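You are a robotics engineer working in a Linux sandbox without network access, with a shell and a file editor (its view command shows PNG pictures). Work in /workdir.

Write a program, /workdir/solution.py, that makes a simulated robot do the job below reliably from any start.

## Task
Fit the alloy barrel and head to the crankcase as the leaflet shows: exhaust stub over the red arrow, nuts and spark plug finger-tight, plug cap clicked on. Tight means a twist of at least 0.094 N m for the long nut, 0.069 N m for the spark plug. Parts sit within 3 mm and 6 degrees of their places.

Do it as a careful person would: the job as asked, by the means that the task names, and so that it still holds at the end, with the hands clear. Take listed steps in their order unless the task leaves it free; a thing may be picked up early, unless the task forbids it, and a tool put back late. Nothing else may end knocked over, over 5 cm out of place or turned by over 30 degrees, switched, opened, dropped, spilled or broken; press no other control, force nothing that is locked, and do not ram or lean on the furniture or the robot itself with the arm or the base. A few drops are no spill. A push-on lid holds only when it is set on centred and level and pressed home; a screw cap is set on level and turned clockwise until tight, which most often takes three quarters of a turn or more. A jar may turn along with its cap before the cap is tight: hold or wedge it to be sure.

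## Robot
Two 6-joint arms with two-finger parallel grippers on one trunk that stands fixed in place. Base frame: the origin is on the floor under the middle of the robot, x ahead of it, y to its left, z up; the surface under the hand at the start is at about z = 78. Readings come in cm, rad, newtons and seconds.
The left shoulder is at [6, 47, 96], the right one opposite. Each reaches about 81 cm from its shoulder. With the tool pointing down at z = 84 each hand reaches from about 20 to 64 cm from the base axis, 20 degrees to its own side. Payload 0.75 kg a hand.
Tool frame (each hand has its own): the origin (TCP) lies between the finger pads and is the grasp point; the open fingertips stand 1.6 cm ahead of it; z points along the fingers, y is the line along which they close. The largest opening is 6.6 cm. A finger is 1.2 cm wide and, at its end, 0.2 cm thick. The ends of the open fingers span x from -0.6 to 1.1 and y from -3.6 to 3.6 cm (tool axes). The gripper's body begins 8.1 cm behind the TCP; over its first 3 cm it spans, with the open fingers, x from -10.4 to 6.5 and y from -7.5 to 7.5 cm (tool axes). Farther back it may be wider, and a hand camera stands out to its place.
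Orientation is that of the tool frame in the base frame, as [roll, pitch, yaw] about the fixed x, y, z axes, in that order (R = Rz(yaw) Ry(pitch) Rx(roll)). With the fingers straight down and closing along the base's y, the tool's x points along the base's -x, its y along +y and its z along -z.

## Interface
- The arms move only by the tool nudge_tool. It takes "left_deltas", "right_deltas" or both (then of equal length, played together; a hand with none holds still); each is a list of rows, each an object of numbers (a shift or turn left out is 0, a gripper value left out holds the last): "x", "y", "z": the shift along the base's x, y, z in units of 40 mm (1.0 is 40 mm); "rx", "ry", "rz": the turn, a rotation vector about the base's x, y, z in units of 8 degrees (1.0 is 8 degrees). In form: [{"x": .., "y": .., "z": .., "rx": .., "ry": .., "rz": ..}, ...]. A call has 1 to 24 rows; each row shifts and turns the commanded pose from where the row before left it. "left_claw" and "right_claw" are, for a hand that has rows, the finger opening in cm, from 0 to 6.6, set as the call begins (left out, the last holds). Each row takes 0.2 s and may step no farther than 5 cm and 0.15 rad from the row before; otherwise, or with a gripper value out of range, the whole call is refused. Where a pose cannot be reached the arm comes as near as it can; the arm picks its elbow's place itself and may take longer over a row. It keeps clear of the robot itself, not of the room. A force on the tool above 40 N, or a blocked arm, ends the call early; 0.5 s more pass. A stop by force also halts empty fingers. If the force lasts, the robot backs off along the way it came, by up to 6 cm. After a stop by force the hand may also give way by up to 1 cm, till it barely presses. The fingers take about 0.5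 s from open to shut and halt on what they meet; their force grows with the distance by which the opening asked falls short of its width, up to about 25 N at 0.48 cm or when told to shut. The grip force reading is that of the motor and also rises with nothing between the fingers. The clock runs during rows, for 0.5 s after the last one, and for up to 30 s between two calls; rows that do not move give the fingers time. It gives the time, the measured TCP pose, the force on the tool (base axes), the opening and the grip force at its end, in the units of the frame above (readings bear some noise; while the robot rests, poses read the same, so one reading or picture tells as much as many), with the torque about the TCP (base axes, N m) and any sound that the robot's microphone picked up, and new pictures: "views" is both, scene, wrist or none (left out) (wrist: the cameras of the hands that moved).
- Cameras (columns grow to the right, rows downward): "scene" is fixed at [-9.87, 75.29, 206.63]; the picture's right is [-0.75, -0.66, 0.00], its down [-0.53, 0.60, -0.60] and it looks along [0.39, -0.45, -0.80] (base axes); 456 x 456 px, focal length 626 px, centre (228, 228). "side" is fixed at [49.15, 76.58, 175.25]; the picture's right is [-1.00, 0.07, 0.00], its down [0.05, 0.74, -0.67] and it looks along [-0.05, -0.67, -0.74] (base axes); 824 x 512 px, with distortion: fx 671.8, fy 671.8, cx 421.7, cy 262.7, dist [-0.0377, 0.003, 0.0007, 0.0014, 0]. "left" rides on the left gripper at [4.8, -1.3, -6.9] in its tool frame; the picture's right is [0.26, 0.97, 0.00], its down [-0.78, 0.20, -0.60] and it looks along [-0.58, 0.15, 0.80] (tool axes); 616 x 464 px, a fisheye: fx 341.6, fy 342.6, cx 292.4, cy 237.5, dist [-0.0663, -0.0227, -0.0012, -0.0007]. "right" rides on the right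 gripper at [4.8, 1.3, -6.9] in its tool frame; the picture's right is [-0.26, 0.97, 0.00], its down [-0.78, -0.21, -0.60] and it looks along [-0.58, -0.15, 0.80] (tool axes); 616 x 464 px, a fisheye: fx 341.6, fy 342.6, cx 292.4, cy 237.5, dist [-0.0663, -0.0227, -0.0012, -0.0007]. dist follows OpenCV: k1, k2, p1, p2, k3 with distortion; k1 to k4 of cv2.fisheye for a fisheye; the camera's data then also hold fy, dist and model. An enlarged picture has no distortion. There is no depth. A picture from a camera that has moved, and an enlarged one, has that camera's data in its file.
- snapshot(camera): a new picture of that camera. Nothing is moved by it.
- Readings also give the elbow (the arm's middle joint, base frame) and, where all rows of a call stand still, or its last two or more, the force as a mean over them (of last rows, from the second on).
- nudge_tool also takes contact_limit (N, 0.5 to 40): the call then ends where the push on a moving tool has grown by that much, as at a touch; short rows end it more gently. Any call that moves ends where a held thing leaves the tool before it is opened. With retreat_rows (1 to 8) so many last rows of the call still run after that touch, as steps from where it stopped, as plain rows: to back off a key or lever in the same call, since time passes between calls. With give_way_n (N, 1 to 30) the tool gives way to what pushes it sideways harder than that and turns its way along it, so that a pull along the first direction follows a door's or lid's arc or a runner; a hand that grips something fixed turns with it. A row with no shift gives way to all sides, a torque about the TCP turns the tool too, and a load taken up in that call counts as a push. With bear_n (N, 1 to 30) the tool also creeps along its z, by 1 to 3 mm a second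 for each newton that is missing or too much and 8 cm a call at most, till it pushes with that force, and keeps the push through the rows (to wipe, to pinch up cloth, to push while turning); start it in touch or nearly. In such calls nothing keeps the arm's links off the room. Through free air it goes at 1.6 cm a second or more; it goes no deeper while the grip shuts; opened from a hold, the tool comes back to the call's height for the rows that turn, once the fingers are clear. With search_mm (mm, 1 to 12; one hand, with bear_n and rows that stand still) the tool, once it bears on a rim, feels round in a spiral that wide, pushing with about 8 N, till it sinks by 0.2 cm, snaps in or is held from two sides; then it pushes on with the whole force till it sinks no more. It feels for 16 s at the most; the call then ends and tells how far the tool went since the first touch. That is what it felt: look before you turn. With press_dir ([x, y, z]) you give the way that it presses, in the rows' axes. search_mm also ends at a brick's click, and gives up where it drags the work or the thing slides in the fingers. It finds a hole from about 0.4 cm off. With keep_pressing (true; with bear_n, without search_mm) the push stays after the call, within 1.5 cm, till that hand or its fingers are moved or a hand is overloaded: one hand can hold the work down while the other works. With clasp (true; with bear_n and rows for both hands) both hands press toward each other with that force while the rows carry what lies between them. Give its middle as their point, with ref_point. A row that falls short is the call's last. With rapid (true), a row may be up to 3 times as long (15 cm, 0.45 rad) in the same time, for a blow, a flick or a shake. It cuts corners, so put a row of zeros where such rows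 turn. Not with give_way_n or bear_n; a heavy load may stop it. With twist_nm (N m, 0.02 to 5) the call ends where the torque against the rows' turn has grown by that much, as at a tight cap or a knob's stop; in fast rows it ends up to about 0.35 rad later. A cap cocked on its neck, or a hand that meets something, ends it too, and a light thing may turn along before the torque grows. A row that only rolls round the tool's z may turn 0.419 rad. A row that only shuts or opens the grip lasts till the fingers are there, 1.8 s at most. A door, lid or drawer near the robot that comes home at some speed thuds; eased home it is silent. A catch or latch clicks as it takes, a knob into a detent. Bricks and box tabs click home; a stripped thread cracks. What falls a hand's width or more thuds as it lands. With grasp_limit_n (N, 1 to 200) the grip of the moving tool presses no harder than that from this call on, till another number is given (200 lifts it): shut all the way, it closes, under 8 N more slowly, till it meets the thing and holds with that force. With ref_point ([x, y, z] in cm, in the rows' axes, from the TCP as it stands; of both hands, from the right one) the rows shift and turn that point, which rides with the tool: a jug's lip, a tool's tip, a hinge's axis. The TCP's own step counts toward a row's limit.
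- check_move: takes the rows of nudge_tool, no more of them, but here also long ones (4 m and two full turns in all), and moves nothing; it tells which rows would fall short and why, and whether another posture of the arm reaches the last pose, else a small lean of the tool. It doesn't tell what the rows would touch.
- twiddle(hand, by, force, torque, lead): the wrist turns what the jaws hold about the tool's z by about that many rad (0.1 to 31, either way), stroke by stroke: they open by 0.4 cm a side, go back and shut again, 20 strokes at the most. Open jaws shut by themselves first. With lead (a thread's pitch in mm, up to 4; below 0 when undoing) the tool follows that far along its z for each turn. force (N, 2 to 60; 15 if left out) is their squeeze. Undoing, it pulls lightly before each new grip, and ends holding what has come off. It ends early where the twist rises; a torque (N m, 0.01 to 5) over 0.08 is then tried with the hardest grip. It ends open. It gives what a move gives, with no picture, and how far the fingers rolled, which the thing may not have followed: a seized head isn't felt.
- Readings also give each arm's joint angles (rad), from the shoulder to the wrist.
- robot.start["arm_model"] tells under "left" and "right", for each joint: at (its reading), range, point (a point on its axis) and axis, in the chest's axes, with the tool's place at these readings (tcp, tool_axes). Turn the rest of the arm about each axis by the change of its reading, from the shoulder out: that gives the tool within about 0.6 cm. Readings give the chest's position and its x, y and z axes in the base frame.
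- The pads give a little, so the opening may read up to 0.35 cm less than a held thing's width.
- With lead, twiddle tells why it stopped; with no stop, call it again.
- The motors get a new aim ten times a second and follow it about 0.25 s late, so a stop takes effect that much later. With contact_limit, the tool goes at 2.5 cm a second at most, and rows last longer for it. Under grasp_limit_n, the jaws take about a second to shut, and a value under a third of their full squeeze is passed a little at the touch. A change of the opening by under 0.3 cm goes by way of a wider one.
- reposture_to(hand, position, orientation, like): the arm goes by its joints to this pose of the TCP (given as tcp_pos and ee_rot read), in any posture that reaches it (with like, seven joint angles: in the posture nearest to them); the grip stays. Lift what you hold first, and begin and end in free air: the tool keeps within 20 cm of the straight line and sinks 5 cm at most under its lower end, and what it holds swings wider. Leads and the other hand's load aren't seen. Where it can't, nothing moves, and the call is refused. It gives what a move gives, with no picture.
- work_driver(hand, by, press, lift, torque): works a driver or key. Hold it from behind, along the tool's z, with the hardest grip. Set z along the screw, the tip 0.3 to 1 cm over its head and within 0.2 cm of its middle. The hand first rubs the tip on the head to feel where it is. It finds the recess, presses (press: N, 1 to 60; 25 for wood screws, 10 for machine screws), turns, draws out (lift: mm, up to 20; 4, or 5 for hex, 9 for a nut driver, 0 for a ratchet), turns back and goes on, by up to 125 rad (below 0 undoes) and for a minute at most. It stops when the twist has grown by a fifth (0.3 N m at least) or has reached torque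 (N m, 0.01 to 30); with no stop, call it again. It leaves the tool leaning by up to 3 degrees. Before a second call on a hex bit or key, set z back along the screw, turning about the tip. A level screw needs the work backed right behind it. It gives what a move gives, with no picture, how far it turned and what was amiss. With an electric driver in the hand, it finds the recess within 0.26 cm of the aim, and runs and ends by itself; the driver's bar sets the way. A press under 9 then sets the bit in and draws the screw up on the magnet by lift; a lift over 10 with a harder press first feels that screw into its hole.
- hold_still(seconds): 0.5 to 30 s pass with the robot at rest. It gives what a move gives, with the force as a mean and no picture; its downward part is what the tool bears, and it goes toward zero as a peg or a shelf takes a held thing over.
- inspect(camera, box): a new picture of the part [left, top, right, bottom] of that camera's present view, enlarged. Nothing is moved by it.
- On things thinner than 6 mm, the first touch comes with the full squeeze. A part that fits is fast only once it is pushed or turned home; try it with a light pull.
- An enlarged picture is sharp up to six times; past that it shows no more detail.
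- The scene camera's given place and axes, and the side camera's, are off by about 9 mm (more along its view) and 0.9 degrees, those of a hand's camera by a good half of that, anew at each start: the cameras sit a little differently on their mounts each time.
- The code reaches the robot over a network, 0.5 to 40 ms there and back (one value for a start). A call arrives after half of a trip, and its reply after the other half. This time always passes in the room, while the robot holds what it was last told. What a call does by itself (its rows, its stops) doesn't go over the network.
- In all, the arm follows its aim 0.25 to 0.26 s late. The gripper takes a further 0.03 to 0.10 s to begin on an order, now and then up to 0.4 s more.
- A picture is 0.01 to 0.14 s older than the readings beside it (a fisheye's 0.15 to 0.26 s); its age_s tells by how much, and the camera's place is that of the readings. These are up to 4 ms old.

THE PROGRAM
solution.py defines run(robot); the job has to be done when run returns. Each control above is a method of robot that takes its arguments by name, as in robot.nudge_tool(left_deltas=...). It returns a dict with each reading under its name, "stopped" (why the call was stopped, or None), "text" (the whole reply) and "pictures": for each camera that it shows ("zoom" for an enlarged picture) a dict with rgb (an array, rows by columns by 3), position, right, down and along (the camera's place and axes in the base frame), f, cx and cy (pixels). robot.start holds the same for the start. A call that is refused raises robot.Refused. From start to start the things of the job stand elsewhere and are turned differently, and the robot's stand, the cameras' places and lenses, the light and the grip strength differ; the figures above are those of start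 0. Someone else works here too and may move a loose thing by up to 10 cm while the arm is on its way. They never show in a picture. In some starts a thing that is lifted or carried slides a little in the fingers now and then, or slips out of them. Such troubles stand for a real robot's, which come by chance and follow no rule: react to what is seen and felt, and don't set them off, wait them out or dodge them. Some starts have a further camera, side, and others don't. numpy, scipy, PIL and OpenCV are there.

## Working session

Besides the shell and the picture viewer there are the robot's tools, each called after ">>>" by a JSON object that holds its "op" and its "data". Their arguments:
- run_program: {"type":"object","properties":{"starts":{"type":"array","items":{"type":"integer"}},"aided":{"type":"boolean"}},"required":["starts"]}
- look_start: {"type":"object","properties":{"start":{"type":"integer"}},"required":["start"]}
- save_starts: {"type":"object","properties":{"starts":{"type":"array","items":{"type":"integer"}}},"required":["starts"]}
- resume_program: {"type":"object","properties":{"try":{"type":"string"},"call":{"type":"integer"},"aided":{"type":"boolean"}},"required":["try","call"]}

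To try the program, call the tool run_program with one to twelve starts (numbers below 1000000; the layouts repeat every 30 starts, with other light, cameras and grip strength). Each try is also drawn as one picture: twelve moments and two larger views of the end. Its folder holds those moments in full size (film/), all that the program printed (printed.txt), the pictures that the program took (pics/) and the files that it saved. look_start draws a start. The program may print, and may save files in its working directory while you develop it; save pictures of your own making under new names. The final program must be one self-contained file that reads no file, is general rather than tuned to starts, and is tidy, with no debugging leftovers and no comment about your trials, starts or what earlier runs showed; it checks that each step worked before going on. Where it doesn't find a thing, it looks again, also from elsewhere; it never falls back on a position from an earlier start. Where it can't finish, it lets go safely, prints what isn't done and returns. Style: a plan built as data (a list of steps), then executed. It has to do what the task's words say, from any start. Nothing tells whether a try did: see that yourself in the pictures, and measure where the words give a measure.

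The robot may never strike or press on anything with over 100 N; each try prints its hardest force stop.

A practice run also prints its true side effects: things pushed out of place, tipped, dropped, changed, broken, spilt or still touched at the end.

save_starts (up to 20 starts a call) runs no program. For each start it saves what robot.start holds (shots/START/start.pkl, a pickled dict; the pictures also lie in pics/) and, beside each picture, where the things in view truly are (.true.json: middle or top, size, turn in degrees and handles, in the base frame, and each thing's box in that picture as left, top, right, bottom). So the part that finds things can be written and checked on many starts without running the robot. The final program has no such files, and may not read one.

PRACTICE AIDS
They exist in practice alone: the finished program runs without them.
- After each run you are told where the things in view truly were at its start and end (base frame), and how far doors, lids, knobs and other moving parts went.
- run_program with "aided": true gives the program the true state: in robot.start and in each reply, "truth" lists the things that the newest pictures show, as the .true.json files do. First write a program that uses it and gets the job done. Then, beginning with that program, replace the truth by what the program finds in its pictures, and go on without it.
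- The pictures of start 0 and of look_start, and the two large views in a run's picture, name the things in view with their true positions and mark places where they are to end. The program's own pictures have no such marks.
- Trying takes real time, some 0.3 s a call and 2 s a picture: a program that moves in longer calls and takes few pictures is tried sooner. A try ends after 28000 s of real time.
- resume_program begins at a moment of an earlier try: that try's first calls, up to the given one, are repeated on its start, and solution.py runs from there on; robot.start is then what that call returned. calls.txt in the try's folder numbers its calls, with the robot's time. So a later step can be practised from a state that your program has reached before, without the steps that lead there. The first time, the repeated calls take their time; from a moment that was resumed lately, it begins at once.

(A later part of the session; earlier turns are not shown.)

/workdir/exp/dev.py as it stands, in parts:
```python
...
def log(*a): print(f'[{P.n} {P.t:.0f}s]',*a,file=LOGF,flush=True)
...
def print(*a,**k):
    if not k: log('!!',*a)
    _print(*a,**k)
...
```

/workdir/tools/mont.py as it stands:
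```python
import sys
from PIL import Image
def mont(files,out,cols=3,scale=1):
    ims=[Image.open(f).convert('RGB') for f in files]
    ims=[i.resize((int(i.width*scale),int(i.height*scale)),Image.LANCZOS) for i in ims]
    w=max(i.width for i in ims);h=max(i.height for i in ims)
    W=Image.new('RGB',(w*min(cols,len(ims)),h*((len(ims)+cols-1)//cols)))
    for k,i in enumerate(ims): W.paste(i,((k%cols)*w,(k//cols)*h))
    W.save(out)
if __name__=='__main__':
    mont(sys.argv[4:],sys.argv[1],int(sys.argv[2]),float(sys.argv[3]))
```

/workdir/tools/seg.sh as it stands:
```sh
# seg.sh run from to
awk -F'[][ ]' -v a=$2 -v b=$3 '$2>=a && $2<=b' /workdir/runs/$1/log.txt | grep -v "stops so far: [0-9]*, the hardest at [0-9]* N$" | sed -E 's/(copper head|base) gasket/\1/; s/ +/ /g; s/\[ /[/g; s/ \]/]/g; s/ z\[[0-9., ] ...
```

View /tmp/m.png

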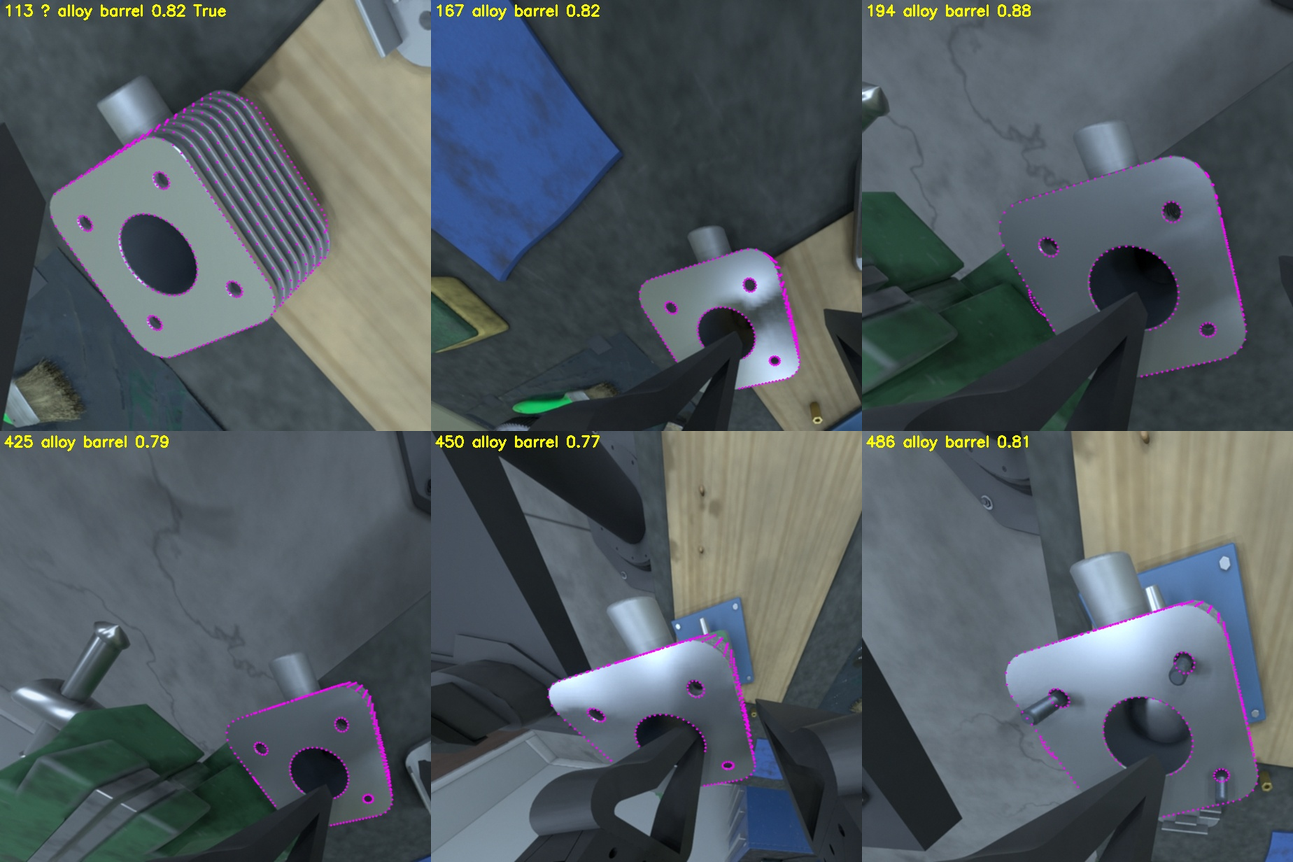

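```bash
cd /workdir && sed -n 1,125p src/c_fit.py; cat tools/ck.py
```

```text
# ---------------------------------------------------------------- fitting shapes to pictures

class View:
    """An undistorted picture, its camera's pose, and the things that may hide others in it."""

    def __init__(self, picture, pose, screens=()):
        self.rgb = picture["rgb"]
        self.f = picture["f"]
        self.centre = np.array([picture["cx"], picture["cy"]]) - 0.5
        self.size = np.array(self.rgb.shape[1::-1])
        self.pose = pose
        self.screens = list(screens)
        self.tones = cv2.GaussianBlur(100 * np.log(self.rgb.astype(np.float32) + 40), (0, 0), 0.9)
        self._slopes = {}

    def project(self, points):
        local = apply(inv(self.pose), points)
        return local[..., :2] / np.maximum(local[..., 2:], 0.1) * self.f + self.centre

    def rays(self, pixels):
        return unit(at_height((np.atleast_2d(pixels) - self.centre) / self.f, 1)) @ self.pose[:3, :3].T

    def on_level(self, pixels, z):
        """Where the rays through these pixels meet the level z."""
        rays, eye = self.rays(pixels), self.pose[:3, 3]
        return eye + rays * (z - eye[2]) / np.minimum(rays[:, 2:], -0.02)

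    def shows(self, points, screens=()):
        pixels = self.project(points)
        shown = ((pixels > 3) & (pixels < self.size - 4)).all(axis=1)
        for shape, pose in self.screens + list(screens):
            if shown.any():
                back = inv(pose)
                shown[shown] = ~shape.hides(apply(back, points[shown]),
                                            apply(back, self.pose[:3, 3]), grow=0.06)
        return shown

    def outline(self, shape, pose, screens=()):
        """The shape's visible edge points (own frame), their pixels and the edges' normals."""
        points, tangents = shape.outline(apply(inv(pose), self.pose[:3, 3]))
        shown = self.shows(apply(pose, points), screens)
        points, tangents = points[shown], tangents[shown]
        pixels = self.project(apply(pose, points))
        along = unit(self.project(apply(pose, points + 0.01 * tangents)) - pixels)
        return points, pixels, along[:, ::-1] * [-1, 1]

    def sample(self, image, pixels):
        return cv2.remap(image, pixels.astype(np.float32), None, cv2.INTER_LINEAR,
                         borderMode=cv2.BORDER_REPLICATE)

    def edges_near(self, pixels, normals, reach):
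        """Offsets along the normals, and strengths (0 to 1), of the picture's edges nearby."""
        steps = np.arange(-reach - 2, reach + 3)
        comb = pixels[:, None] + steps[:, None] * normals[:, None]
        side = normals[:, None, ::-1] * [-1.5, 1.5]
        tones = sum(self.sample(self.tones, comb + k * side) for k in (-1, 0, 1)) / 3
        slope = norm(tones[:, 2:] - tones[:, :-2], axis=2) / 2
        before, here, after = slope[:, :-2], slope[:, 1:-1], slope[:, 2:]
        peak = (here > before) & (here >= after) & (here > 1.2)
        offsets = steps[2:-2] + 0.5 * (after - before) / np.maximum(2 * here - before - after, 1e-6)
        return np.where(peak, offsets, 0), peak * here ** 2 / (here ** 2 + 25)

    def slopes(self, scale):
        """For eight directions, how clear an edge across that direction each pixel shows."""
        if scale not in self._slopes:
            small = cv2.resize(self.tones, None, fx=1 / scale, fy=1 / scale,
                               interpolation=cv2.INTER_AREA)
            gx, gy = (cv2.Sobel(small, -1, *d) / 8 for d in ((1, 0), (0, 1)))
            xx, xy, yy = (gx * gx).sum(axis=2), (gx * gy).sum(axis=2), (gy * gy).sum(axis=2)
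            power = xx + yy + 1e-6
            angles = np.arange(8, dtype=np.float32)[:, None, None] * np.float32(np.pi / 4)
            agree = (np.cos(angles) * (xx - yy) + np.sin(angles) * 2 * xy) / power
            self._slopes[scale] = (np.maximum(agree, 0) ** 2 - 0.2) * power / (power + 20) / 0.8
        return self._slopes[scale]

    def best_shift(self, pixels, normals, reach, scale):
        """The shift, within reach pixels, that lays an outline best on edges, and its score."""
        slopes, r = self.slopes(scale), int(np.ceil(reach / scale))
        slopes = np.pad(slopes, ((0, 0), (r, r + 1), (r, r + 1)))
        cells = np.round((pixels + 0.5) / scale - 0.5).astype(int)
        bins = np.round(np.arctan2(normals[:, 1], normals[:, 0]) * 8 / np.pi).astype(int) % 8
        total = np.zeros((2 * r + 1, 2 * r + 1), np.float32)
        for (x, y), k in zip(cells, bins):
            total += slopes[k, y:y + 2 * r + 1, x:x + 2 * r + 1]
        _, score, _, where = cv2.minMaxLoc(total)
        return (np.array(where) - r) * scale, score / max(len(cells), 1)


class Fit:
    """A fitted pose, its information matrix (own frame), and how many edge points agree."""

    def __init__(self, pose, information=None, share=0.0, count=0):
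        self.pose, self.information, self.share, self.count = pose, information, share, count


def doubt(pose, place, tilt, yaw=None, height=None, about=(0, 0, 0)):
    """Information matrix (own frame) of a pose known this well (cm, degrees) at one of its points."""
    spread = np.r_[place, place, place if height is None else height,
                   np.array([tilt, tilt, tilt if yaw is None else yaw]) * DEG]
    to_base = np.kron(np.eye(2), pose[:3, :3])
    to_base[:3, 3:] = pose[:3, :3] @ np.cross(np.eye(3), about).T
    return to_base.T @ np.diag(spread ** -2.0) @ to_base


def slide_onto(view, shape, pose, reach, grain=0.15, level=False, screens=()):
    """Moves a pose across the view, by up to reach cm, to where its outline meets most edges."""
    points, pixels, normals = view.outline(shape, pose, screens)
    if len(points) < 12:
        return pose, 0.0
    middle = apply(pose, points.mean(axis=0))
    per_cm = view.f / max(apply(inv(view.pose), middle)[2], 1)
    step, score = view.best_shift(pixels, normals, min(reach * per_cm, 300),
                                  int(np.clip(round(grain * per_cm), 1, 12)))
    if level:
        moved = view.on_level(view.project(middle) + step, middle[2])[0] - middle
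    else:
        moved = view.pose[:3, :2] @ step / per_cm
    return shift(moved) @ pose, score


def edge_rates(view, pose, points, normals):
    """How far (pixels) each edge point moves along its normal with each of the pose's freedoms."""
    relative = inv(view.pose) @ pose
    local = apply(relative, points)
    depth = local[:, 2:]
exec(open('/workdir/tools/env.py').read())
def loadck(path):
    I={**{k.name:k for k in PARTS+[CRANKCASE,WORKPLACE]},'robot':None,**{f'seat{i}':s[2] for i,s in reversed(list(enumerate(PLAN))) if len(s)>2}}
    class Un(pickle.Unpickler):
        def persistent_load(s,k): return globals()[k[4:]] if k.startswith('cls:') else I[k]
    return Un(open(path,'rb')).load()[0]
def records(p):
    f=open(p,'rb')
    while f.peek(1): yield pickle.load(f)
def views(run,**want):
    out=[]
    for z in records(run+'/views.pkl'):
        if all(z.get(k)==v for k,v in want.items()):
            v=View(dict(rgb=cv2.imdecode(z['jpg'],1),f=z['f'],cx=z['cx'],cy=z['cy']),z['pose'],[(fingers(z['w']),z['tool'])] if 'tool' in z else []);v.z=z;out.append(v)
    return out
```

```bash
cd /workdir && for r in 403 414; do n=$(grep -m1 'STEP 6' runs/041_start$r/log.txt | sed -E 's/^\[([0-9]+).*/\1/'); W=175 bash tools/seg.sh 041_start$r $n $((n+48)) | grep -v 'settle\|sink'; echo; done
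```

```text
[663 868s] refit r copper head m0.92 n125 d [-0.05 -0.02 0.05] [0.1 -0.2 -0.3] [42.03 -19.23 96.95] y15.1 t0.2 | true [42.1, -19.4, 97.0] y105.0 t0 
[663 868s] STEP 6 fit the head cpu 51
[663 868s] PICK right cylinder head [52.87 -58.81 79.47] y59.6 t0.0 lean 0 use 2 cost 0.0
[667 875s] refit r cylinder head m0.96 n396 d [0.04 0.02 -0.07] [-0.1 -0.1 0.1] [52.92 -58.79 79.4] y59.7 t0.2 | true [52.9, -58.9, 79.5] y-120.0 t0 
[680 887s] grip r cylinder head m0.91 n336 d [-0.01 0.03 0.] [-0.1 -0.1 0.1] [52.58 -58.74 83.83] y59.6 t0.9 | true [52.6, -58.9, 83.9] y-120.0 t1 w5.88
[680 887s] INSERT cylinder head
[683 893s] grip r cylinder head m0.88 n325 d [0.02 -0. 0.] [0.2 0.1 0.1] [42.82 -19.19 103.5] y-164.8 t3.1 | true [42.9, -19.3, 103.6] y15.0 t3 w5.88
[684 893s] refit r crankcase m-0.30 n0 BAD d [0. 0. 0.] [0. 0. 0.] [42.06 -19.2 89.11] y15.4 t0.1 | true [42.1, -19.4, 89.2] y15.0 t0 
[684 893s] !! Setback in 'fit the head': the engine is not where it was
[684 893s] RECOVER
[689 899s] refit r crankcase m-0.30 n0 BAD d [0. 0. 0.] [0. 0. 0.] [42.06 -19.2 89.11] y15.4 t0.1 | true [42.1, -19.4, 89.2] y15.0 t0 
[692 902s] refit r crankcase m-0.30 n0 BAD d [0. 0. 0.] [0. 0. 0.] [42.06 -19.2 89.11] y15.4 t0.1 | true [42.1, -19.4, 89.2] y15.0 t0 
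[695 905s] refit r crankcase m-0.30 n0 BAD d [0. 0. 0.] [0. 0. 0.] [42.06 -19.2 89.11] y15.4 t0.1 | true [42.1, -19.4, 89.2] y15.0 t0 
[698 908s] refit r crankcase m-0.30 n0 BAD d [0. 0. 0.] [0. 0. 0.] [42.06 -19.2 89.11] y15.4 t0.1 | true [42.1, -19.4, 89.2] y15.0 t0 
[698 908s] !! Setback in 'fit the head': the engine is not to be seen
[698 908s] RECOVER
[703 913s] refit r crankcase m-0.30 n0 BAD d [0. 0. 0.] [0. 0. 0.] [42.06 -19.2 89.11] y15.4 t0.1 | true [42.1, -19.4, 89.2] y15.0 t0 
[706 916s] refit r crankcase m-0.30 n0 BAD d [0. 0. 0.] [0. 0. 0.] [42.06 -19.2 89.11] y15.4 t0.1 | true [42.1, -19.4, 89.2] y15.0 t0 
[709 919s] refit r crankcase m-0.30 n0 BAD d [0. 0. 0.] [0. 0. 0.] [42.06 -19.2 89.11] y15.4 t0.1 | true [42.1, -19.4, 89.2] y15.0 t0 

[434 570s] refit r copper head m0.94 n128 d [0.15 -0.02 -0.01] [-0.3 -0.2 -0.2] [46.79 -26.8 96.98] y174.9 t1.5 | true [47.4, -27.0, 96.9] y-95.0 t1 
[434 570s] STEP 6 fit the head cpu 41
[434 570s] PICK right cylinder head [36.27 -41.08 80.67] y-75.7 t0.0 lean 0 use 2 cost 0.0
[438 576s] refit r cylinder head m0.13 n69 BAD d [-0.38 0.71 0.] [0.1 0.6 -10.2] [35.89 -40.36 80.67] y-85.9 t0.6 | true [30.6, -41.1, 80.7] y100.0 t0 
[438 576s] examine r cylinder head m0.24 n100 False [32.85 -42.88 79.93] y92.7 t19.7 | true [30.6, -41.1, 80.7] y100.0 t0
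[438 576s] !! Setback in 'fit the head': the cylinder head is not where it was
[438 576s] RECOVER
[443 583s] refit r crankcase m0.82 n827 d [-0.03 -0.04 0.06] [0.1 -0.3 -0.1] [46.4 -26.9 89.26] y174.9 t1.2 | true [47.1, -27.0, 89.1] y175.0 t1 
[446 588s] sweep r [35.87 -43.64 79.2] ['cylinder head']
[447 588s] examine r cylinder head m0.97 n460 True [29.91 -41.11 80.92] y99.6 t0.8 | true [30.6, -41.1, 80.7] y100.0 t0
[447 588s] PICK right cylinder head [29.91 -41.11 80.67] y99.6 t0.0 lean 20 use 2 cost 0.1
[450 594s] refit r cylinder head m0.94 n374 d [0.14 0.13 0.27] [-0.9 0.7 0.1] [30.05 -40.97 80.94] y99.7 t1.1 | true [30.6, -41.1, 80.7] y100.0 t0 
[464 608s] grip r cylinder head m0.92 n337 d [0.16 0.03 -0.25] [0.7 0.7 0.4] [29.46 -41.01 85.82] y99.3 t2.2 | true [30.1, -41.2, 85.5] y99.0 t1 w5.84
[464 608s] INSERT cylinder head
[468 614s] grip r cylinder head m0.89 n322 d [-0.02 -0.01 -0.01] [-0.2 -0.3 -0.1] [47.08 -26.43 102.82] y175.0 t3.1 | true [47.7, -26.7, 102.8] y175.0 t3 w5.84
[469 614s] refit r crankcase m-0.30 n0 BAD d [0. 0. 0.] [0. 0. 0.] [46.4 -26.9 89.26] y174.9 t1.2 | true [47.1, -27.0, 89.1] y175.0 t1 
[469 614s] !! Setback in 'fit the head': the engine is not where it was
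[469 614s] RECOVER
[474 621s] refit r crankcase m-0.30 n0 BAD d [0. 0. 0.] [0. 0. 0.] [46.4 -26.9 89.26] y174.9 t1.2 | true [47.1, -27.0, 89.1] y175.0 t1 
[477 625s] refit r crankcase m-0.30 n0 BAD d [0. 0. 0.] [0. 0. 0.] [46.4 -26.9 89.26] y174.9 t1.2 | true [47.1, -27.0, 89.1] y175.0 t1 
[480 628s] refit r crankcase m-0.30 n0 BAD d [0. 0. 0.] [0. 0. 0.] [46.4 -26.9 89.26] y174.9 t1.2 | true [47.1, -27.0, 89.1] y175.0 t1 
```

```bash
cd /workdir && ls runs/040_start387/o_063*; python3 tools/mont.py /tmp/m.png 3 0.6 runs/041_start403/o_0{683,684,689}.jpg runs/041_start414/o_0{469,474}.jpg runs/040_start387/o_0631.jpg; for r in runs/041_start* ; do echo $r $(grep -A4 'INSERT cylinder head' $r/log.txt | grep 'refit r crankcase' | head -2 | sed -E 's/.*crankcase (m[-0-9.]+ n[0-9]+).*/\1/') '|' $(grep -A4 'INSERT alloy' $r/log.txt | grep 'refit r crankcase' | head -2 | sed -E 's/.*crankcase (m[-0-9.]+ n[0-9]+).*/\1/'); done
```

```text
runs/040_start387/o_0630.jpg
runs/040_start387/o_0631.jpg
runs/040_start387/o_0632.jpg
runs/041_start393 m0.92 n137 m0.94 n61 | m0.95 n296 m0.96 n204
runs/041_start400 m0.93 n53 | m0.98 n124
runs/041_start403 m-0.30 n0 | m0.97 n97 m0.97 n97
runs/041_start404 m0.91 n132 m0.96 n58 | m0.96 n217 m0.96 n190
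runs/041_start405 m0.62 n85 m0.96 n61 | m0.90 n192 m0.92 n166
runs/041_start407 m0.90 n181 m0.96 n67 | m0.90 n231 m0.92 n176
runs/041_start409 m0.78 n171 m0.96 n72 | m0.86 n228 m0.90 n177
runs/041_start411 | m0.95 n294 m0.96 n226
runs/041_start412 m0.94 n104 m0.96 n71 | m0.96 n269 m0.96 n209
runs/041_start414 m-0.30 n0 | m0.94 n151 m0.96 n154
runs/041_start416 m0.96 n70 m0.91 n25 | m0.95 n139 m0.94 n133
runs/041_start418 m0.89 n144 | m0.97 n265 m0.95 n205
```

View /tmp/m.png

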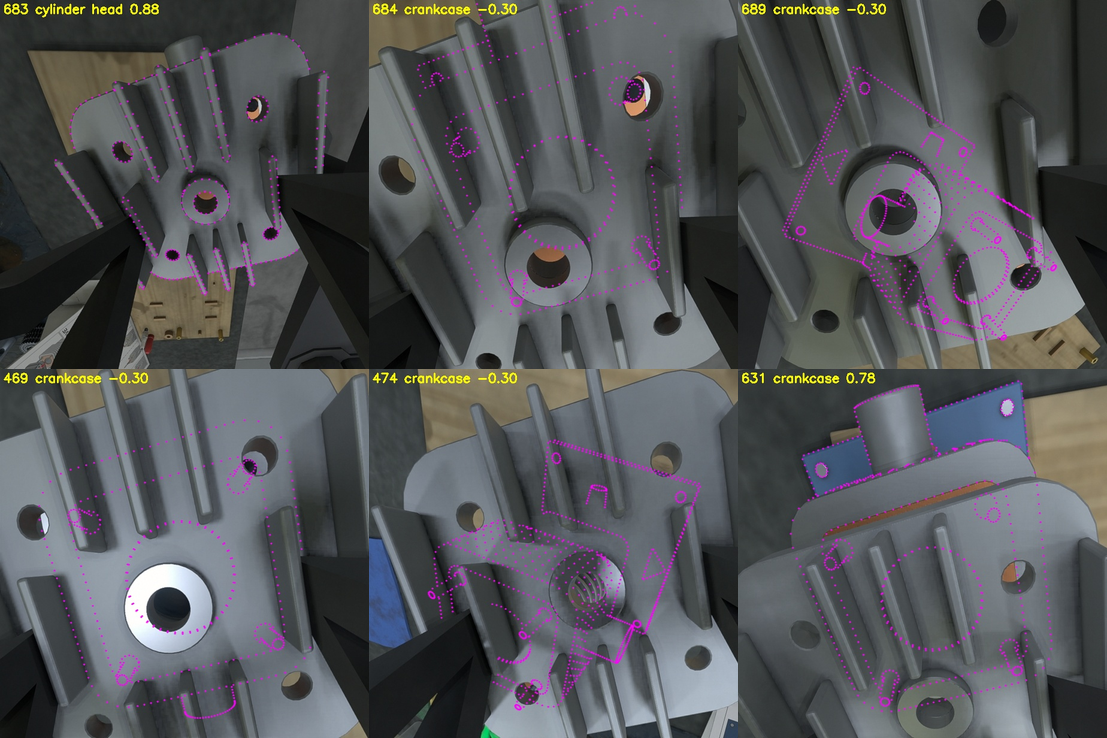

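```bash
cd /workdir && cat > tools/step.sh <<'EOF'
# step.sh run k [k2]
a=$(grep -m1 "STEP $2 " /workdir/runs/$1/log.txt | sed -E 's/^\[([0-9]+).*/\1/'); b=$(grep -m1 "STEP $((${3:-$2}+1)) " /workdir/runs/$1/log.txt | sed -E 's/^\[([0-9]+).*/\1/')
bash /workdir/tools/seg.sh $1 $a ${b:-99999}
EOF
W=175 bash tools/step.sh 041_start414 2 | grep -v 'settle\|sink' | head -40; for r in runs/041_start*; do echo $r $(grep -E '^\[[0-9]+ [0-9]+s\] \[array' $r/log.txt | sed -E 's/.*\)\] //'); done; grep -c . runs/041_start414/calls.txt
```

```text
[140 220s] examine l long nut m0.83 n146 True [27.66 6.83 79.48] y4.0 t1.1 | true [28.4, 6.8, 79.5] y34.0 t0
[140 220s] STEP 2 draw the crankcase within reach cpu 21
[140 220s] PICK right alloy barrel [56.04 -39.08 83.2] y85.4 t0.0 lean 0 use 2 cost 0.0
[145 230s] refit r alloy barrel m0.81 n230 d [0.16 -0.09 0.1] [-0.7 0.7 -0.] [56.21 -39.18 83.3] y85.4 t1.0 | true [57.5, -39.3, 83.2] y86.0 t0 
[161 245s] grip r alloy barrel m0.88 n224 d [0.01 0.07 -0.13] [-0.1 0.9 0.7] [55.86 -39.2 88.23] y85.1 t2.0 | true [57.1, -39.4, 88.1] y85.0 t1 w3.67
[164 250s] grip r alloy barrel m0.87 n217 d [0.03 -0. 0.02] [0.2 -0.1 -0.1] [38.91 -64.85 86.1] y-15.3 t3.4 | true [39.2, -65.5, 85.6] y-15.0 t3 w3.67
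[169 255s] RELEASE alloy barrel [39.35 -65.13 82.42] y-15.2 t0.8 w 3.63 F [-1. 1.2 5.9]
[173 259s] refit r alloy barrel m0.97 n214 d [0.1 0.02 0.54] [-0.4 0.5 -0.4] [39.24 -65.08 82.53] y-15.4 t0.6 | true [39.6, -65.6, 82.0] y-15.0 t0 
[173 259s] PICK right cylinder head [37.48 -34.15 80.67] y21.5 t0.0 lean 0 use 2 cost 0.0
[177 267s] refit r cylinder head m0.94 n404 d [0.06 -0.03 0.18] [-0.9 0.8 0.1] [37.54 -34.18 80.85] y21.5 t1.2 | true [38.1, -34.3, 80.7] y-158.0 t0 
[187 278s] nudge_tool {} stopped in row 7 (right hand): the held thing left the tool; the commanded pose is now the measured one
[187 278s] !! Setback in 'draw the crankcase within reach': the right arm was stopped in row 7 (right hand): the held thing left the tool; the commanded pose is now the measur
[187 278s] RECOVER
[193 286s] refit r crankcase m0.92 n386 d [-0.07 0.01 0.06] [0.2 -0.2 0.1] [58.73 -21.08 88.88] y-166.5 t6.4 | true [59.5, -21.3, 88.9] y-166.0 t6 
[196 289s] sweep r [36.68 -39.22 79.2] ['cylinder head']
[197 289s] examine r cylinder head m0.91 n329 True [37.32 -34.23 80.79] y21.5 t0.8 | true [37.9, -34.3, 80.7] y-158.0 t0
[197 289s] PICK right cylinder head [37.32 -34.23 80.67] y21.5 t0.0 lean 0 use 2 cost 0.0
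[201 299s] refit r cylinder head m0.94 n378 d [0.08 0.04 0.18] [-1. 0.8 0.3] [37.4 -34.19 80.85] y21.7 t1.2 | true [37.9, -34.3, 80.7] y-158.0 t0 
[210 308s] grip r cylinder head m0.88 n326 d [-0.02 -0. -0.18] [-1.1 0.6 0.] [37.12 -34.34 85.5] y22.1 t2.2 | true [37.6, -34.5, 85.3] y-158.0 t1 w5.87
[213 312s] grip r cylinder head m0.87 n322 d [0.02 0.02 0.01] [0.9 -0. 0.3] [36.18 -40.96 84.05] y-74.8 t3.3 | true [36.6, -41.1, 83.8] y105.0 t2 w5.87
[218 317s] RELEASE cylinder head [36.31 -41.09 80.86] y-75.9 t0.8 w 5.84 F [-2.2 0.4 10.4]
[222 321s] refit r cylinder head m0.93 n375 d [0.09 0.02 0.29] [-0.7 0.5 -0.7] [36.27 -41.08 80.95] y-75.7 t0.9 | true [36.7, -41.1, 80.7] y104.0 t0 
[222 321s] PICK right crankcase [58.73 -21.08 88.88] y-166.5 t6.4 lean 24 use 1 cost -0.9
[226 328s] refit r crankcase m0.90 n341 d [0.09 0.04 -0.12] [-0.2 0.3 0.] [58.82 -21.04 88.75] y-166.5 t6.7 | true [59.5, -21.2, 88.9] y-166.0 t6 
[254 358s] RELEASE crankcase [50.72 -24.74 89.] y-166.1 t6.4 w 0.53 F [8.4 3.3 -4.]
[258 363s] refit r crankcase m0.88 n351 d [-0.55 0.98 -0.15] [-0.3 1.7 16.6] [51.64 -25.11 89.14] y-177.9 t1.7 | true [52.3, -25.3, 89.1] y-178.0 t1 
[258 363s] PICK right crankcase [51.64 -25.11 89.14] y-177.9 t1.7 lean 29 use 1 cost -1.0
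[261 366s] refit r crankcase m0.91 n405 d [-0.03 0.02 0.02] [-0.1 0. -0.] [51.61 -25.09 89.15] y-177.9 t1.7 | true [52.3, -25.3, 89.1] y-178.0 t1 
[283 391s] RELEASE crankcase [46.19 -26.75 89.26] y179.5 t2.6 w 0.53 F [2.7 0.8 0.5]
[287 395s] refit r crankcase m0.91 n465 d [-0.45 0.91 -0.18] [-0.2 1.6 14.] [46.5 -26.85 89.25] y175.0 t1.7 | true [47.1, -27.0, 89.1] y175.0 t1 
[294 404s] refit r crankcase m0.87 n593 d [-0.04 -0.04 -0.04] [0. -0.1 0.1] [46.46 -26.89 89.21] y175.1 t1.5 | true [47.1, -27.0, 89.1] y175.0 t1 
[297 410s] refit r crankcase m0.85 n610 d [-0.18 -0.01 -0.26] [0.2 1.2 -0.5] [46.24 -27.02 88.9] y174.8 t1.4 | true [47.1, -27.0, 89.1] y175.0 t1 
[301 419s] refit r crankcase m0.91 n531 d [0.09 0.01 0.04] [-0.3 0.5 -0.1] [46.41 -26.91 89.17] y174.8 t1.4 | true [47.1, -27.0, 89.1] y175.0 t1 
[305 427s] refit r crankcase m0.91 n621 d [0.1 -0. 0.06] [0. 0. -0.1] [46.44 -26.94 89.2] y174.8 t1.2 | true [47.1, -27.0, 89.1] y175.0 t1 
[309 436s] refit r crankcase m0.95 n555 d [0.02 -0.02 -0.06] [-0.3 0.2 0.3] [46.39 -26.93 89.1] y175.2 t1.5 | true [47.1, -27.0, 89.1] y175.0 t1 
[309 436s] STEP 3 fit the base cpu 37
[309 436s] PICK right base [35.41 1.58 80.04] y5.7 t0.0 lean 0 use 2 cost 0.0
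runs/041_start393 [49.08 4.16 91.95] y-0.4 t0.0
runs/041_start400 [ 49.23 -11.09 91.94] y-0.3 t0.0
runs/041_start403 [48.98 4.13 91.94] y-0.1 t0.0
runs/041_start404 [49.72 -0.44 91.95] y0.6 t0.0
runs/041_start405 [ 53.46 -10.78 91.95] y0.1 t0.0
runs/041_start407 [44.56 -5.72 91.95] y0.3 t0.0
runs/041_start409 [49.54 -0.94 91.95] y0.2 t0.0
runs/041_start411 [49.03 4.09 91.94] y0.0 t0.0
runs/041_start412 [ 43.56 -10.85 91.94] y0.0 t0.0
runs/041_start414 [ 43.19 -16.1 91.93] y-0.1 t0.0
runs/041_start416 [49.09 3.08 91.94] y0.9 t0.0
runs/041_start418 [ 48.46 -16.25 91.95] y-0.4 t0.0
511
```

```bash
cd /workdir && W=165 bash tools/step.sh 041_start411 5 | grep -v 'settle' | tail -48
```

```text
[502 664s] grip l copper head m0.96 n128 d [-0.04 -0.01 0.12] [-2.4 -0.6 0.5] [45.03 -0.92 82.18] y134.1 t4.7 | true [44.8, -0.9, 82.0] y-46.0 t5 w2.34
[505 667s] sink left 1.2 moved [-0. 0.01 0.01] [-0.6 -0.3 -0.1] F [7.4 -11. -0.6]
[505 667s] RELEASE copper head [45.08 -0.88 80.34] y135.2 t0.6 w 2.34 F [7.4 -11. -0.6]
[509 670s] refit l copper head m0.93 n146 d [0.05 0.01 0.12] [0.7 0.6 0.2] [45.08 -0.9 79.36] y135.2 t0.9 | true [44.9, -0.8, 79.2] y-45.0 t0 
[509 670s] PICK right copper head [45.08 -0.9 79.25] y135.2 t0.0 lean 0 use 2 cost 1.0
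[514 683s] refit r copper head m0.96 n142 d [-0.18 0.1 -0.05] [0.3 -0.1 0.1] [44.9 -0.8 79.2] y135.3 t0.3 | true [44.9, -0.8, 79.2] y-45.0 t0 
[525 692s] sink left 1.11 moved [0.06 0.08 0.02] [0.3 -0.1 -0.2] F [-0.8 -2.6 7.6]
[526 693s] !! Setback in 'fit the head gasket': the fingers do not get down round the copper head
[526 693s] RECOVER
[531 702s] refit r crankcase m0.87 n713 d [0.01 -0.04 -0.12] [0.1 -0.2 0.1] [43.09 -17.91 89.11] y6.9 t0.4 | true [43.1, -17.9, 89.2] y7.0 t0 
[531 702s] PICK right copper head [44.9 -0.8 79.25] y135.3 t0.0 lean 0 use 2 cost 1.0
[534 708s] refit r copper head m0.97 n145 d [0.01 -0. -0.08] [0.1 -0.2 -0.2] [44.91 -0.8 79.17] y135.2 t0.2 | true [44.9, -0.8, 79.2] y-45.0 t0 
[538 712s] sink left 0.28 moved [0.1 0.07 -0.76] [0.1 -0.2 0.] F [-3. -4.5 5.8]
[540 715s] nudge_tool {} stopped in row 5 (right hand): the held thing left the tool; the commanded pose is now the measured one
[540 715s] !! Setback in 'fit the head gasket': the right arm was stopped in row 5 (right hand): the held thing left the tool; the commanded pose is now the measured
[540 715s] RECOVER
[550 729s] refit r crankcase m0.89 n568 d [-0.01 0.02 0.01] [0.1 -0.2 -0.] [43.08 -17.89 89.17] y6.8 t0.3 | true [43.1, -17.9, 89.2] y7.0 t0 
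[553 732s] sweep r [43.62 -1.64 79.2] ['copper head']
[554 732s] examine r copper head m0.97 n180 True [45.27 -0.36 79.25] y46.5 t0.1 | true [45.3, -0.4, 79.2] y-44.0 t0
[554 732s] PICK right copper head [45.27 -0.36 79.25] y46.5 t0.0 lean 0 use 2 cost 1.0
[558 738s] refit r copper head m0.01 n17 BAD d [0.2 1.24 0.01] [-0.3 -0.2 -5.6] [45.47 0.88 79.26] y40.9 t0.4 | true [50.5, 5.9, 79.2] y-44.0 t0 
[558 738s] examine r copper head m0.01 n17 False [46.15 0.18 79.24] y44.0 t0.4 | true [50.5, 5.9, 79.2] y-44.0 t0
[558 738s] !! Setback in 'fit the head gasket': the copper head is not where it was
[558 738s] RECOVER
[564 748s] refit r crankcase m0.86 n708 d [0. -0.04 -0.04] [0.4 -0.1 0.1] [43.09 -17.93 89.12] y6.9 t0.4 | true [43.1, -17.9, 89.2] y7.0 t0 
[567 752s] sweep r [42.09 1.29 79.2] ['copper head']
[568 752s] examine r copper head m0.97 n144 True [50.45 5.96 79.21] y46.1 t0.3 | true [50.5, 5.9, 79.2] y-44.0 t0
[568 752s] PICK left copper head [50.45 5.96 79.25] y46.1 t0.0 lean 0 use 2 cost 1.0
[572 759s] refit l copper head m0.98 n133 d [0.14 -0.07 0.04] [0.1 -0. -0.1] [50.59 5.9 79.29] y46.0 t0.1 | true [50.5, 5.9, 79.2] y-44.0 t0 
[580 767s] sink left 0.4 moved [0.05 -0.02 -0.66] [-0.2 -0.3 0.] F [-5.4 4.7 3.6]
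[584 770s] grip l copper head m0.96 n129 d [-0.19 0.11 -0.16] [-0.5 0.6 1.9] [50.68 6.14 82.67] y44.0 t1.3 | true [50.5, 6.1, 82.6] y-46.0 t1 w2.31
[587 773s] grip l copper head m0.96 n130 d [-0.01 -0.04 -0.02] [-0.1 -0. -0.] [45.06 -0.97 82.58] y45.0 t0.6 | true [44.9, -0.9, 82.5] y-45.0 t1 w2.31
[592 778s] sink left 0.42 moved [0.09 -0.07 -0.9] [-0.1 -0. 0.3] F [-4.6 3.9 4.6]
[592 778s] RELEASE copper head [45.09 -0.97 79.52] y45.3 t0.4 w 2.31 F [-4.6 3.9 4.6]
[596 781s] refit l copper head m0.97 n144 d [0.04 -0.08 0.14] [0.2 0.4 0.3] [45.08 -0.99 79.38] y45.3 t0.5 | true [44.9, -0.9, 79.2] y-45.0 t0 
[596 781s] PICK left copper head [45.08 -0.99 79.25] y45.3 t0.0 lean 0 use 2 cost 1.0
[600 789s] refit l copper head m0.94 n142 d [0.01 0.03 0.12] [-0. 0.1 0.3] [45.09 -0.95 79.37] y45.6 t0.1 | true [44.9, -0.9, 79.2] y-45.0 t0 
[605 794s] sink left 0.47 moved [-0. -0.1 -0.39] [-0.3 -0.5 0.3] F [9.7 -11.3 -2.6]
[608 798s] !! Setback in 'fit the head gasket': the fingers missed the copper head
[608 798s] RECOVER
[615 810s] refit r crankcase m0.92 n649 d [-0.02 0.02 0.01] [0.1 -0.2 -0.1] [43.06 -17.92 89.17] y6.8 t0.2 | true [43.1, -17.9, 89.2] y7.0 t0 
[618 813s] sweep r [39.98 0.57 79.2] ['copper head']
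[619 813s] examine r copper head m0.94 n183 True [45.42 -2.17 79.27] y42.8 t0.3 | true [45.4, -2.2, 79.2] y-47.0 t0
[619 813s] PICK right copper head [45.42 -2.17 79.25] y42.8 t0.0 lean 0 use 2 cost 1.0
[622 819s] refit r copper head m0.97 n143 d [0.03 -0.02 -0.06] [0.6 -0. -0.2] [45.45 -2.19 79.19] y42.6 t0.6 | true [45.4, -2.2, 79.2] y-47.0 t0 
[629 826s] sink left 0.27 moved [0.06 0.05 -0.7] [0.3 -0.2 -0.] F [3. 3.8 -0.4]
[632 830s] !! Setback in 'fit the head gasket': the fingers missed the copper head
[632 830s] cpu 57
```

```bash
cd /workdir && W=165 bash tools/seg.sh 041_start411 488 538 | grep 'settle\|sink\|PICK';  W=165 bash tools/seg.sh 041_start411 572 632 | grep 'settle\|sink\|PICK'; sed -n '503,505p;515,525p' runs/041_start411/calls.txt | cut -c1-330; cat runs/041_start*/log.txt | grep 'sink left' | awk '{for(i=1;i<=NF;i++) if($i=="left") v=$(i+1); if (v>0.5) print}' | cut -c1-120
```

```text
[491 653s] settle True 2 [-0.01 0.03 -0.04] [0.1 0.6 0.]
[495 656s] sink left -0.12 moved [-0.03 0.02 -1.38] [-0.1 0. -0.] F [-1.3 0.5 3.3]
[503 665s] settle True 0 [0.03 0.02 0.06] [0.1 0. 0.2]
[505 667s] sink left 1.2 moved [-0. 0.01 0.01] [-0.6 -0.3 -0.1] F [7.4 -11. -0.6]
[509 670s] PICK right copper head [45.08 -0.9 79.25] y135.2 t0.0 lean 0 use 2 cost 1.0
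[522 689s] settle True 7 [0.12 0. 0.15] [1. 0.5 -0.3]
[525 692s] sink left 1.11 moved [0.06 0.08 0.02] [0.3 -0.1 -0.2] F [-0.8 -2.6 7.6]
[531 702s] PICK right copper head [44.9 -0.8 79.25] y135.3 t0.0 lean 0 use 2 cost 1.0
[535 709s] settle True 0 [-0.03 -0. 0.11] [0.1 0.1 -0.1]
[538 712s] sink left 0.28 moved [0.1 0.07 -0.76] [0.1 -0.2 0.] F [-3. -4.5 5.8]
[575 762s] settle True 2 [0.02 0.07 0.13] [-0. 0.1 0.]
[580 767s] sink left 0.4 moved [0.05 -0.02 -0.66] [-0.2 -0.3 0.] F [-5.4 4.7 3.6]
[588 774s] settle True 0 [-0.06 0.01 0.16] [-0.2 -0.3 0.]
[592 778s] sink left 0.42 moved [0.09 -0.07 -0.9] [-0.1 -0. 0.3] F [-4.6 3.9 4.6]
[596 781s] PICK left copper head [45.08 -0.99 79.25] y45.3 t0.0 lean 0 use 2 cost 1.0
[602 792s] settle True 1 [-0.01 -0. -0.06] [-0.1 -0.1 -0.2]
[605 794s] sink left 0.47 moved [-0. -0.1 -0.39] [-0.3 -0.5 0.3] F [9.7 -11.3 -2.6]
[619 813s] PICK right copper head [45.42 -2.17 79.25] y42.8 t0.0 lean 0 use 2 cost 1.0
[625 822s] settle True 2 [0.02 -0.02 0.06] [-0.1 0.1 0.2]
[629 826s] sink left 0.27 moved [0.06 0.05 -0.7] [0.3 -0.2 -0.] F [3. 3.8 -0.4]
503 664.9 s nudge_tool
504 665.8 s nudge_tool
505 666.9 s nudge_tool
515 684.2 s nudge_tool
516 685.0 s nudge_tool
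517 685.7 s nudge_tool
518 686.4 s nudge_tool
519 687.1 s nudge_tool
520 687.8 s nudge_tool
521 688.5 s nudge_tool
522 689.3 s nudge_tool
523 690.2 s nudge_tool
524 691.1 s nudge_tool
525 692.2 s nudge_tool
[401 547s]    sink left 1.16 moved [ 0.1  -0.25  0.01] [-0.4 -0.9  0.2] F [  9.7 -10.9  -1.6]
[452 617s]    sink left 1.23 moved [0.26 0.32 0.  ] [ 0.7 -0.9 -0.1] F [-7.1 -8.6  3.6]
[602 806s]    sink left 1.04 moved [-0.04 -0.07 -0.12] [-0.  -0.4 -0. ] F [ 3.3 -4.1 -2.4]
[241 345s]    sink left 0.54 moved [ 0.04 -0.03 -0.62] [-0.  -0.3  0.2] F [-3.5  2.6  5.7]
[455 626s]    sink left 1.05 moved [-0.01 -0.02 -0.01] [ 0.3 -0.3  0.3] F [-3.5  1.3  7.3]
[442 599s]    sink left 0.82 moved [ 0.08 -0.05 -0.03] [-0.4  0.  -0.5] F [-1.   1.3  2.2]
[550 728s]    sink left 0.87 moved [-0.04 -0.01  0.17] [-0.4 -0.4  0.1] F [ 1.8 -2.3 -3.2]
[591 783s]    sink left 1.09 moved [ 0.11  0.4  -0.2 ] [ 1.  -0.4 -0. ] F [4.6 6.7 0.2]
[347 485s]    sink left 0.82 moved [ 0.01 -0.1  -0.19] [-0.3 -0.1  0.3] F [ 2.4 -3.9 -3.7]
[440 594s]    sink left 0.99 moved [ 0.04 -0.04 -7.23] [ 0.3 -0.8  0.3] F [-0.4  1.4  1.6]
[448 601s]    sink left 1.01 moved [ 0.01 -0.01 -0.4 ] [ 0.3 -0.6 -0. ] F [-5.6 -2.   1.9]
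[459 610s]    sink left 0.98 moved [ 0.07 -0.01 -0.86] [ 0.7 -1.   0.1] F [6.2 1.3 0.8]
[468 618s]    sink left 0.94 moved [-0.   -0.04 -0.41] [ 0.5 -0.7  0.1] F [6.8 3.2 8.9]
[477 626s]    sink left 0.99 moved [-0.   -0.03 -0.39] [ 0.6 -0.4 -0.1] F [-9.  -6.3 -8.8]
[510 664s]    sink left 0.9 moved [ 0.06 -0.05 -0.36] [ 0.  -0.4  0. ] F [ 1.9 -2.4  3.1]
[459 605s]    sink left 0.84 moved [-0.11 -0.12 -0.6 ] [ 0.3 -1.5  0.1] F [11.8  4.2  0.3]
[395 546s]    sink left 1.12 moved [ 0.07 -0.01 -7.03] [ 0.1 -0.4 -0.3] F [2.9 0.7 3.7]
[405 554s]    sink left 1.07 moved [-0.    0.01 -0.44] [ 0.6 -1.1  0.3] F [-8.3 -2.8 -4.5]
[416 564s]    sink left 1.02 moved [-0.09  0.02 -0.83] [ 0.6 -0.9  0.7] F [6.5 3.8 2. ]
[425 572s]    sink left 1.08 moved [-0.09  0.05 -0.66] [ 0.1 -1.1  0.4] F [9.6 8.9 6.3]
[458 608s]    sink left 0.9 moved [ 0.   -0.01 -0.47] [-0.3  0.1 -0.1] F [ 0.2 -1.1  9. ]
[360 488s]    sink left 0.77 moved [-0.06  0.06 -0.33] [-0.  -0.2  0.1] F [-6.8  8.7  0.6]
[498 653s]    sink left 0.91 moved [ 0.06 -0.06 -0.41] [-0.2 -0.2 -0. ] F [-3.1  2.8  5.1]
[395 537s]    sink left 1.14 moved [ 0.01 -0.01 -0.22] [-0.7  0.1 -0.2] F [ 4.6 -5.2 11. ]
[505 667s]    sink left 1.2 moved [-0.    0.01  0.01] [-0.6 -0.3 -0.1] F [  7.4 -11.   -0.6]
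[525 692s]    sink left 1.11 moved [0.06 0.08 0.02] [ 0.3 -0.1 -0.2] F [-0.8 -2.6  7.6]
[420 611s]    sink left 0.81 moved [ 0.07 -0.01 -0.17] [ 0.5 -0.5  0.4] F [ 4.6  0.9 -3. ]
[169 255s]    sink left 0.56 moved [ 0.18 -0.03 -0.5 ] [-0.2 -0.6 -0.2] F [-1.   1.2  5.9]
[424 587s]    sink left 1.05 moved [ 0.13 -0.2   0.  ] [-0.5 -0.7  0.1] F [ 9.4 -9.7 -2.5]
[530 717s]    sink left 1.05 moved [ 0.03 -0.01 -0.08] [-0.7 -0.2 -0. ] F [ 10.8 -11.2   0. ]
```

```bash
cd /workdir && cat > tools/gpicks.py <<'EOF'
import glob,re,sys
for f in sorted(glob.glob(f'/workdir/runs/{sys.argv[1]}*/log.txt')):
    L=open(f).read().split('\n')
    for i,l in enumerate(L):
        if 'PICK' in l and 'gasket' in l and 'cost 1.0' in l:
            out=[]
            for m in L[i+1:i+12]:
                if 'refit' in m and 'gasket' in m:
                    z=re.findall(r'\[([^\]]*)\]',m);out.append('z'+z[3].split()[2])
                if 'sink' in m: out.append(re.sub(r' +',' ',re.sub(r'.*sink left (\S+) moved (\[.*?\]) (\[.*?\]) F',r'L\1 \2 \3',m)))
                if 'grip' in m: out.append('GRIP '+re.sub(r' +',' ',re.sub(r'.* d (\[.*?\] \[.*?\]).* (w\S+)$',r'\1 \2',m)))
                if '!!' in m: out.append('!!'+re.sub(r'.*(row \d+|missed|slipped|not where|get down).*',r'\1',m));break
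                if 'settle' in m and any('GRIP' in o for o in out) or 'RELEASE' in m: break
            print(f.split('start')[1][:3],l.split()[0],l.split()[3][0],l.split()[4][:3],' '.join(o for k,o in enumerate(out) if not(o.startswith('GRIP') and out[k-1].startswith('GRIP'))))
EOF
python3 tools/gpicks.py 041
```

```text
393 [405 r bas z79.23 L0.25 [ 0.19 -0.09 -0.75] [ 0.1 -0.2 -0.1] [2.3 1.7 0.1] !!row 3
393 [429 r bas z79.24 !!not where
393 [460 r bas z79.29 L0.29 [ 0.06 0.04 -0.39] [ 0.2 -0.1 -0.1] [ 2.1 2.1 -0.6] !!missed
393 [483 r bas z79.27 L0.29 [ 0.06 -0. -0.43] [ 0.3 -0.2 0.1] [-3.5 -2.8 -1.1] !!missed
393 [503 r bas z79.28 L0.29 [-0.02 0.19 -0.4 ] [ 0.4 -0.3 -0. ] [ 1.1 0.5 -2.3] GRIP [ 0.08 0.18 -0.09] [-0.2 1.2 -1.8] w2.11
393 [606 r cop z79.22 L0.26 [-0.02 -0.03 -0.45] [ 0. 0.1 -0. ] [-6.7 -6.6 2. ] GRIP [ 0.23 -0.08 0.01] [ 0.2 -0.5 -2.4] w2.29 !!row 22
393 [638 r cop z79.2 L0.27 [ 0.06 0.05 -0.6 ] [ 0.2 -0.2 0.1] [-0.9 -0.3 2.3] GRIP [ 0.12 0.09 -0.02] [ 0.2 -0.3 -2.1] w2.32
400 [459 r cop z78.29 L0.49 [ 0.02 -0.03 -0.44] [-0. -0. -0.2] [-1.5 0.3 8.9]
403 [447 r bas z79.25 L0.21 [ 0.11 0.1 -0.62] [ 0.2 -0.4 -0.1] [2.9 2.4 6.7] GRIP [ 0.3 0.13 -0.01] [-0.1 0. -2.5] w2.14
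403 [554 r cop z79.2 L0.2 [ 0.06 0.09 -0.53] [ 0.2 -0.3 0. ] [ 2.4 2.5 10.4] GRIP [-0.19 0.01 -0.06] [-0.1 0. 1.7] w2.29 !!row 7
403 [600 r cop z79.2 L0.23 [-0.01 0.05 -0.55] [ 0.3 -0.1 -0.1] [ 9. 10.5 -2.6] !!missed
403 [622 r cop z79.2 L0.19 [ 0.01 0.06 -0.85] [ 0.4 -0.2 -0. ] [ 0.4 -0.2 -2.6] GRIP [0.01 0.08 0.06] [-0. -0.1 -2.1] w2.35
404 [351 r bas z79.13 L0.19 [ 0.03 0.04 -0.57] [-0.1 -0. 0.1] [-2.8 -3.2 4.5] GRIP [-0.13 -0.01 0.03] [0.3 0.7 2.1] w2.1
404 [515 r cop z79.14 L0.2 [ 0. -0.04 -0.59] [ 0.1 -0.1 -0. ] [ 2.1 1.6 -2.5] GRIP [ 0.06 -0.06 0.13] [0.1 0.6 1.6] w2.33
407 [462 r cop z79.16 L0.24 [ 0.13 0.2 -0.49] [ 0.2 -0.2 0.1] [-7.1 -9.4 1.5] GRIP [-0.04 -0.09 -0.03] [ 0.8 -0.5 1. ] w2.31
409 [364 r bas z79.19 L0.25 [ 0.09 0.16 -0.44] [ 0. -0.4 -0.2] [-2.6 -4.7 7.4] GRIP [0.18 0.13 0.08] [ 0. 0.1 -2. ] w2.1 !!row 10
409 [502 r cop z79.16 L0.24 [ 0.1 0.08 -0.79] [ 0.4 -0.3 -0. ] [-0.8 -1.3 5.1] !!slipped
409 [526 r cop z79.16 L0.22 [ 0.04 0.03 -0.71] [ 0.2 -0.3 0. ] [-5.7 -6.7 5.1] GRIP [ 0.12 0.04 -0.01] [ 0. -0. -1.7] w2.3
411 [399 r bas z79.26 L0.28 [-0.04 0.06 -0.87] [ 0.1 -0.1 0.2] [-2.6 -3.4 2.5] GRIP [-0.4 -0.02 -0.14] [ 0.5 0.3 -5.4] w2.17
411 [509 r cop z79.2 L1.11 [0.06 0.08 0.02] [ 0.3 -0.1 -0.2] [-0.8 -2.6 7.6] !!get down
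411 [531 r cop z79.17 L0.28 [ 0.1 0.07 -0.76] [ 0.1 -0.2 0. ] [-3. -4.5 5.8] !!row 5
411 [554 r cop z79.26 !!not where
411 [568 l cop z79.29 L0.4 [ 0.05 -0.02 -0.66] [-0.2 -0.3 0. ] [-5.4 4.7 3.6] GRIP [-0.19 0.11 -0.16] [-0.5 0.6 1.9] w2.31
411 [596 l cop z79.37 L0.47 [-0. -0.1 -0.39] [-0.3 -0.5 0.3] [ 9.7 -11.3 -2.6] !!missed
411 [619 r cop z79.19 L0.27 [ 0.06 0.05 -0.7 ] [ 0.3 -0.2 -0. ] [ 3. 3.8 -0.4] !!missed
412 [424 r cop z79.2 L0.23 [-0.06 -0.04 -0.89] [ 0. 0. -0.1] [-3.5 0.3 6.9] GRIP [-0.03 0.1 0.03] [-0.1 -0.3 -1. ] w2.31 !!row 6
412 [447 r cop z79.19 L0.25 [ 0.1 0.06 -0.69] [ 0.2 -0.3 0.3] [-3.4 -0.4 6.7] GRIP [-0.16 -0.26 0.04] [ 0.1 0.1 -1.9] w2.29
416 [428 r bas z79.2 L0.25 [ 0.04 0.01 -0.72] [ 0.5 -0.4 0. ] [8.1 8.7 5.1] GRIP [-0.16 -0.06 -0.09] [-0.1 -0. -4.7] w2.13
416 [534 r cop z79.21 L0.3 [ 0.04 0.18 -0.45] [ 0.3 -0.3 0.2] [11.1 12.4 -2.1] !!missed
416 [559 r cop z79.19 L0.27 [ 0.04 0.05 -0.54] [ 0.2 -0.4 -0.1] [11.4 11.8 0.4] GRIP [ 0.22 0.03 -0.02] [0.9 0.1 2.9] w2.36
```

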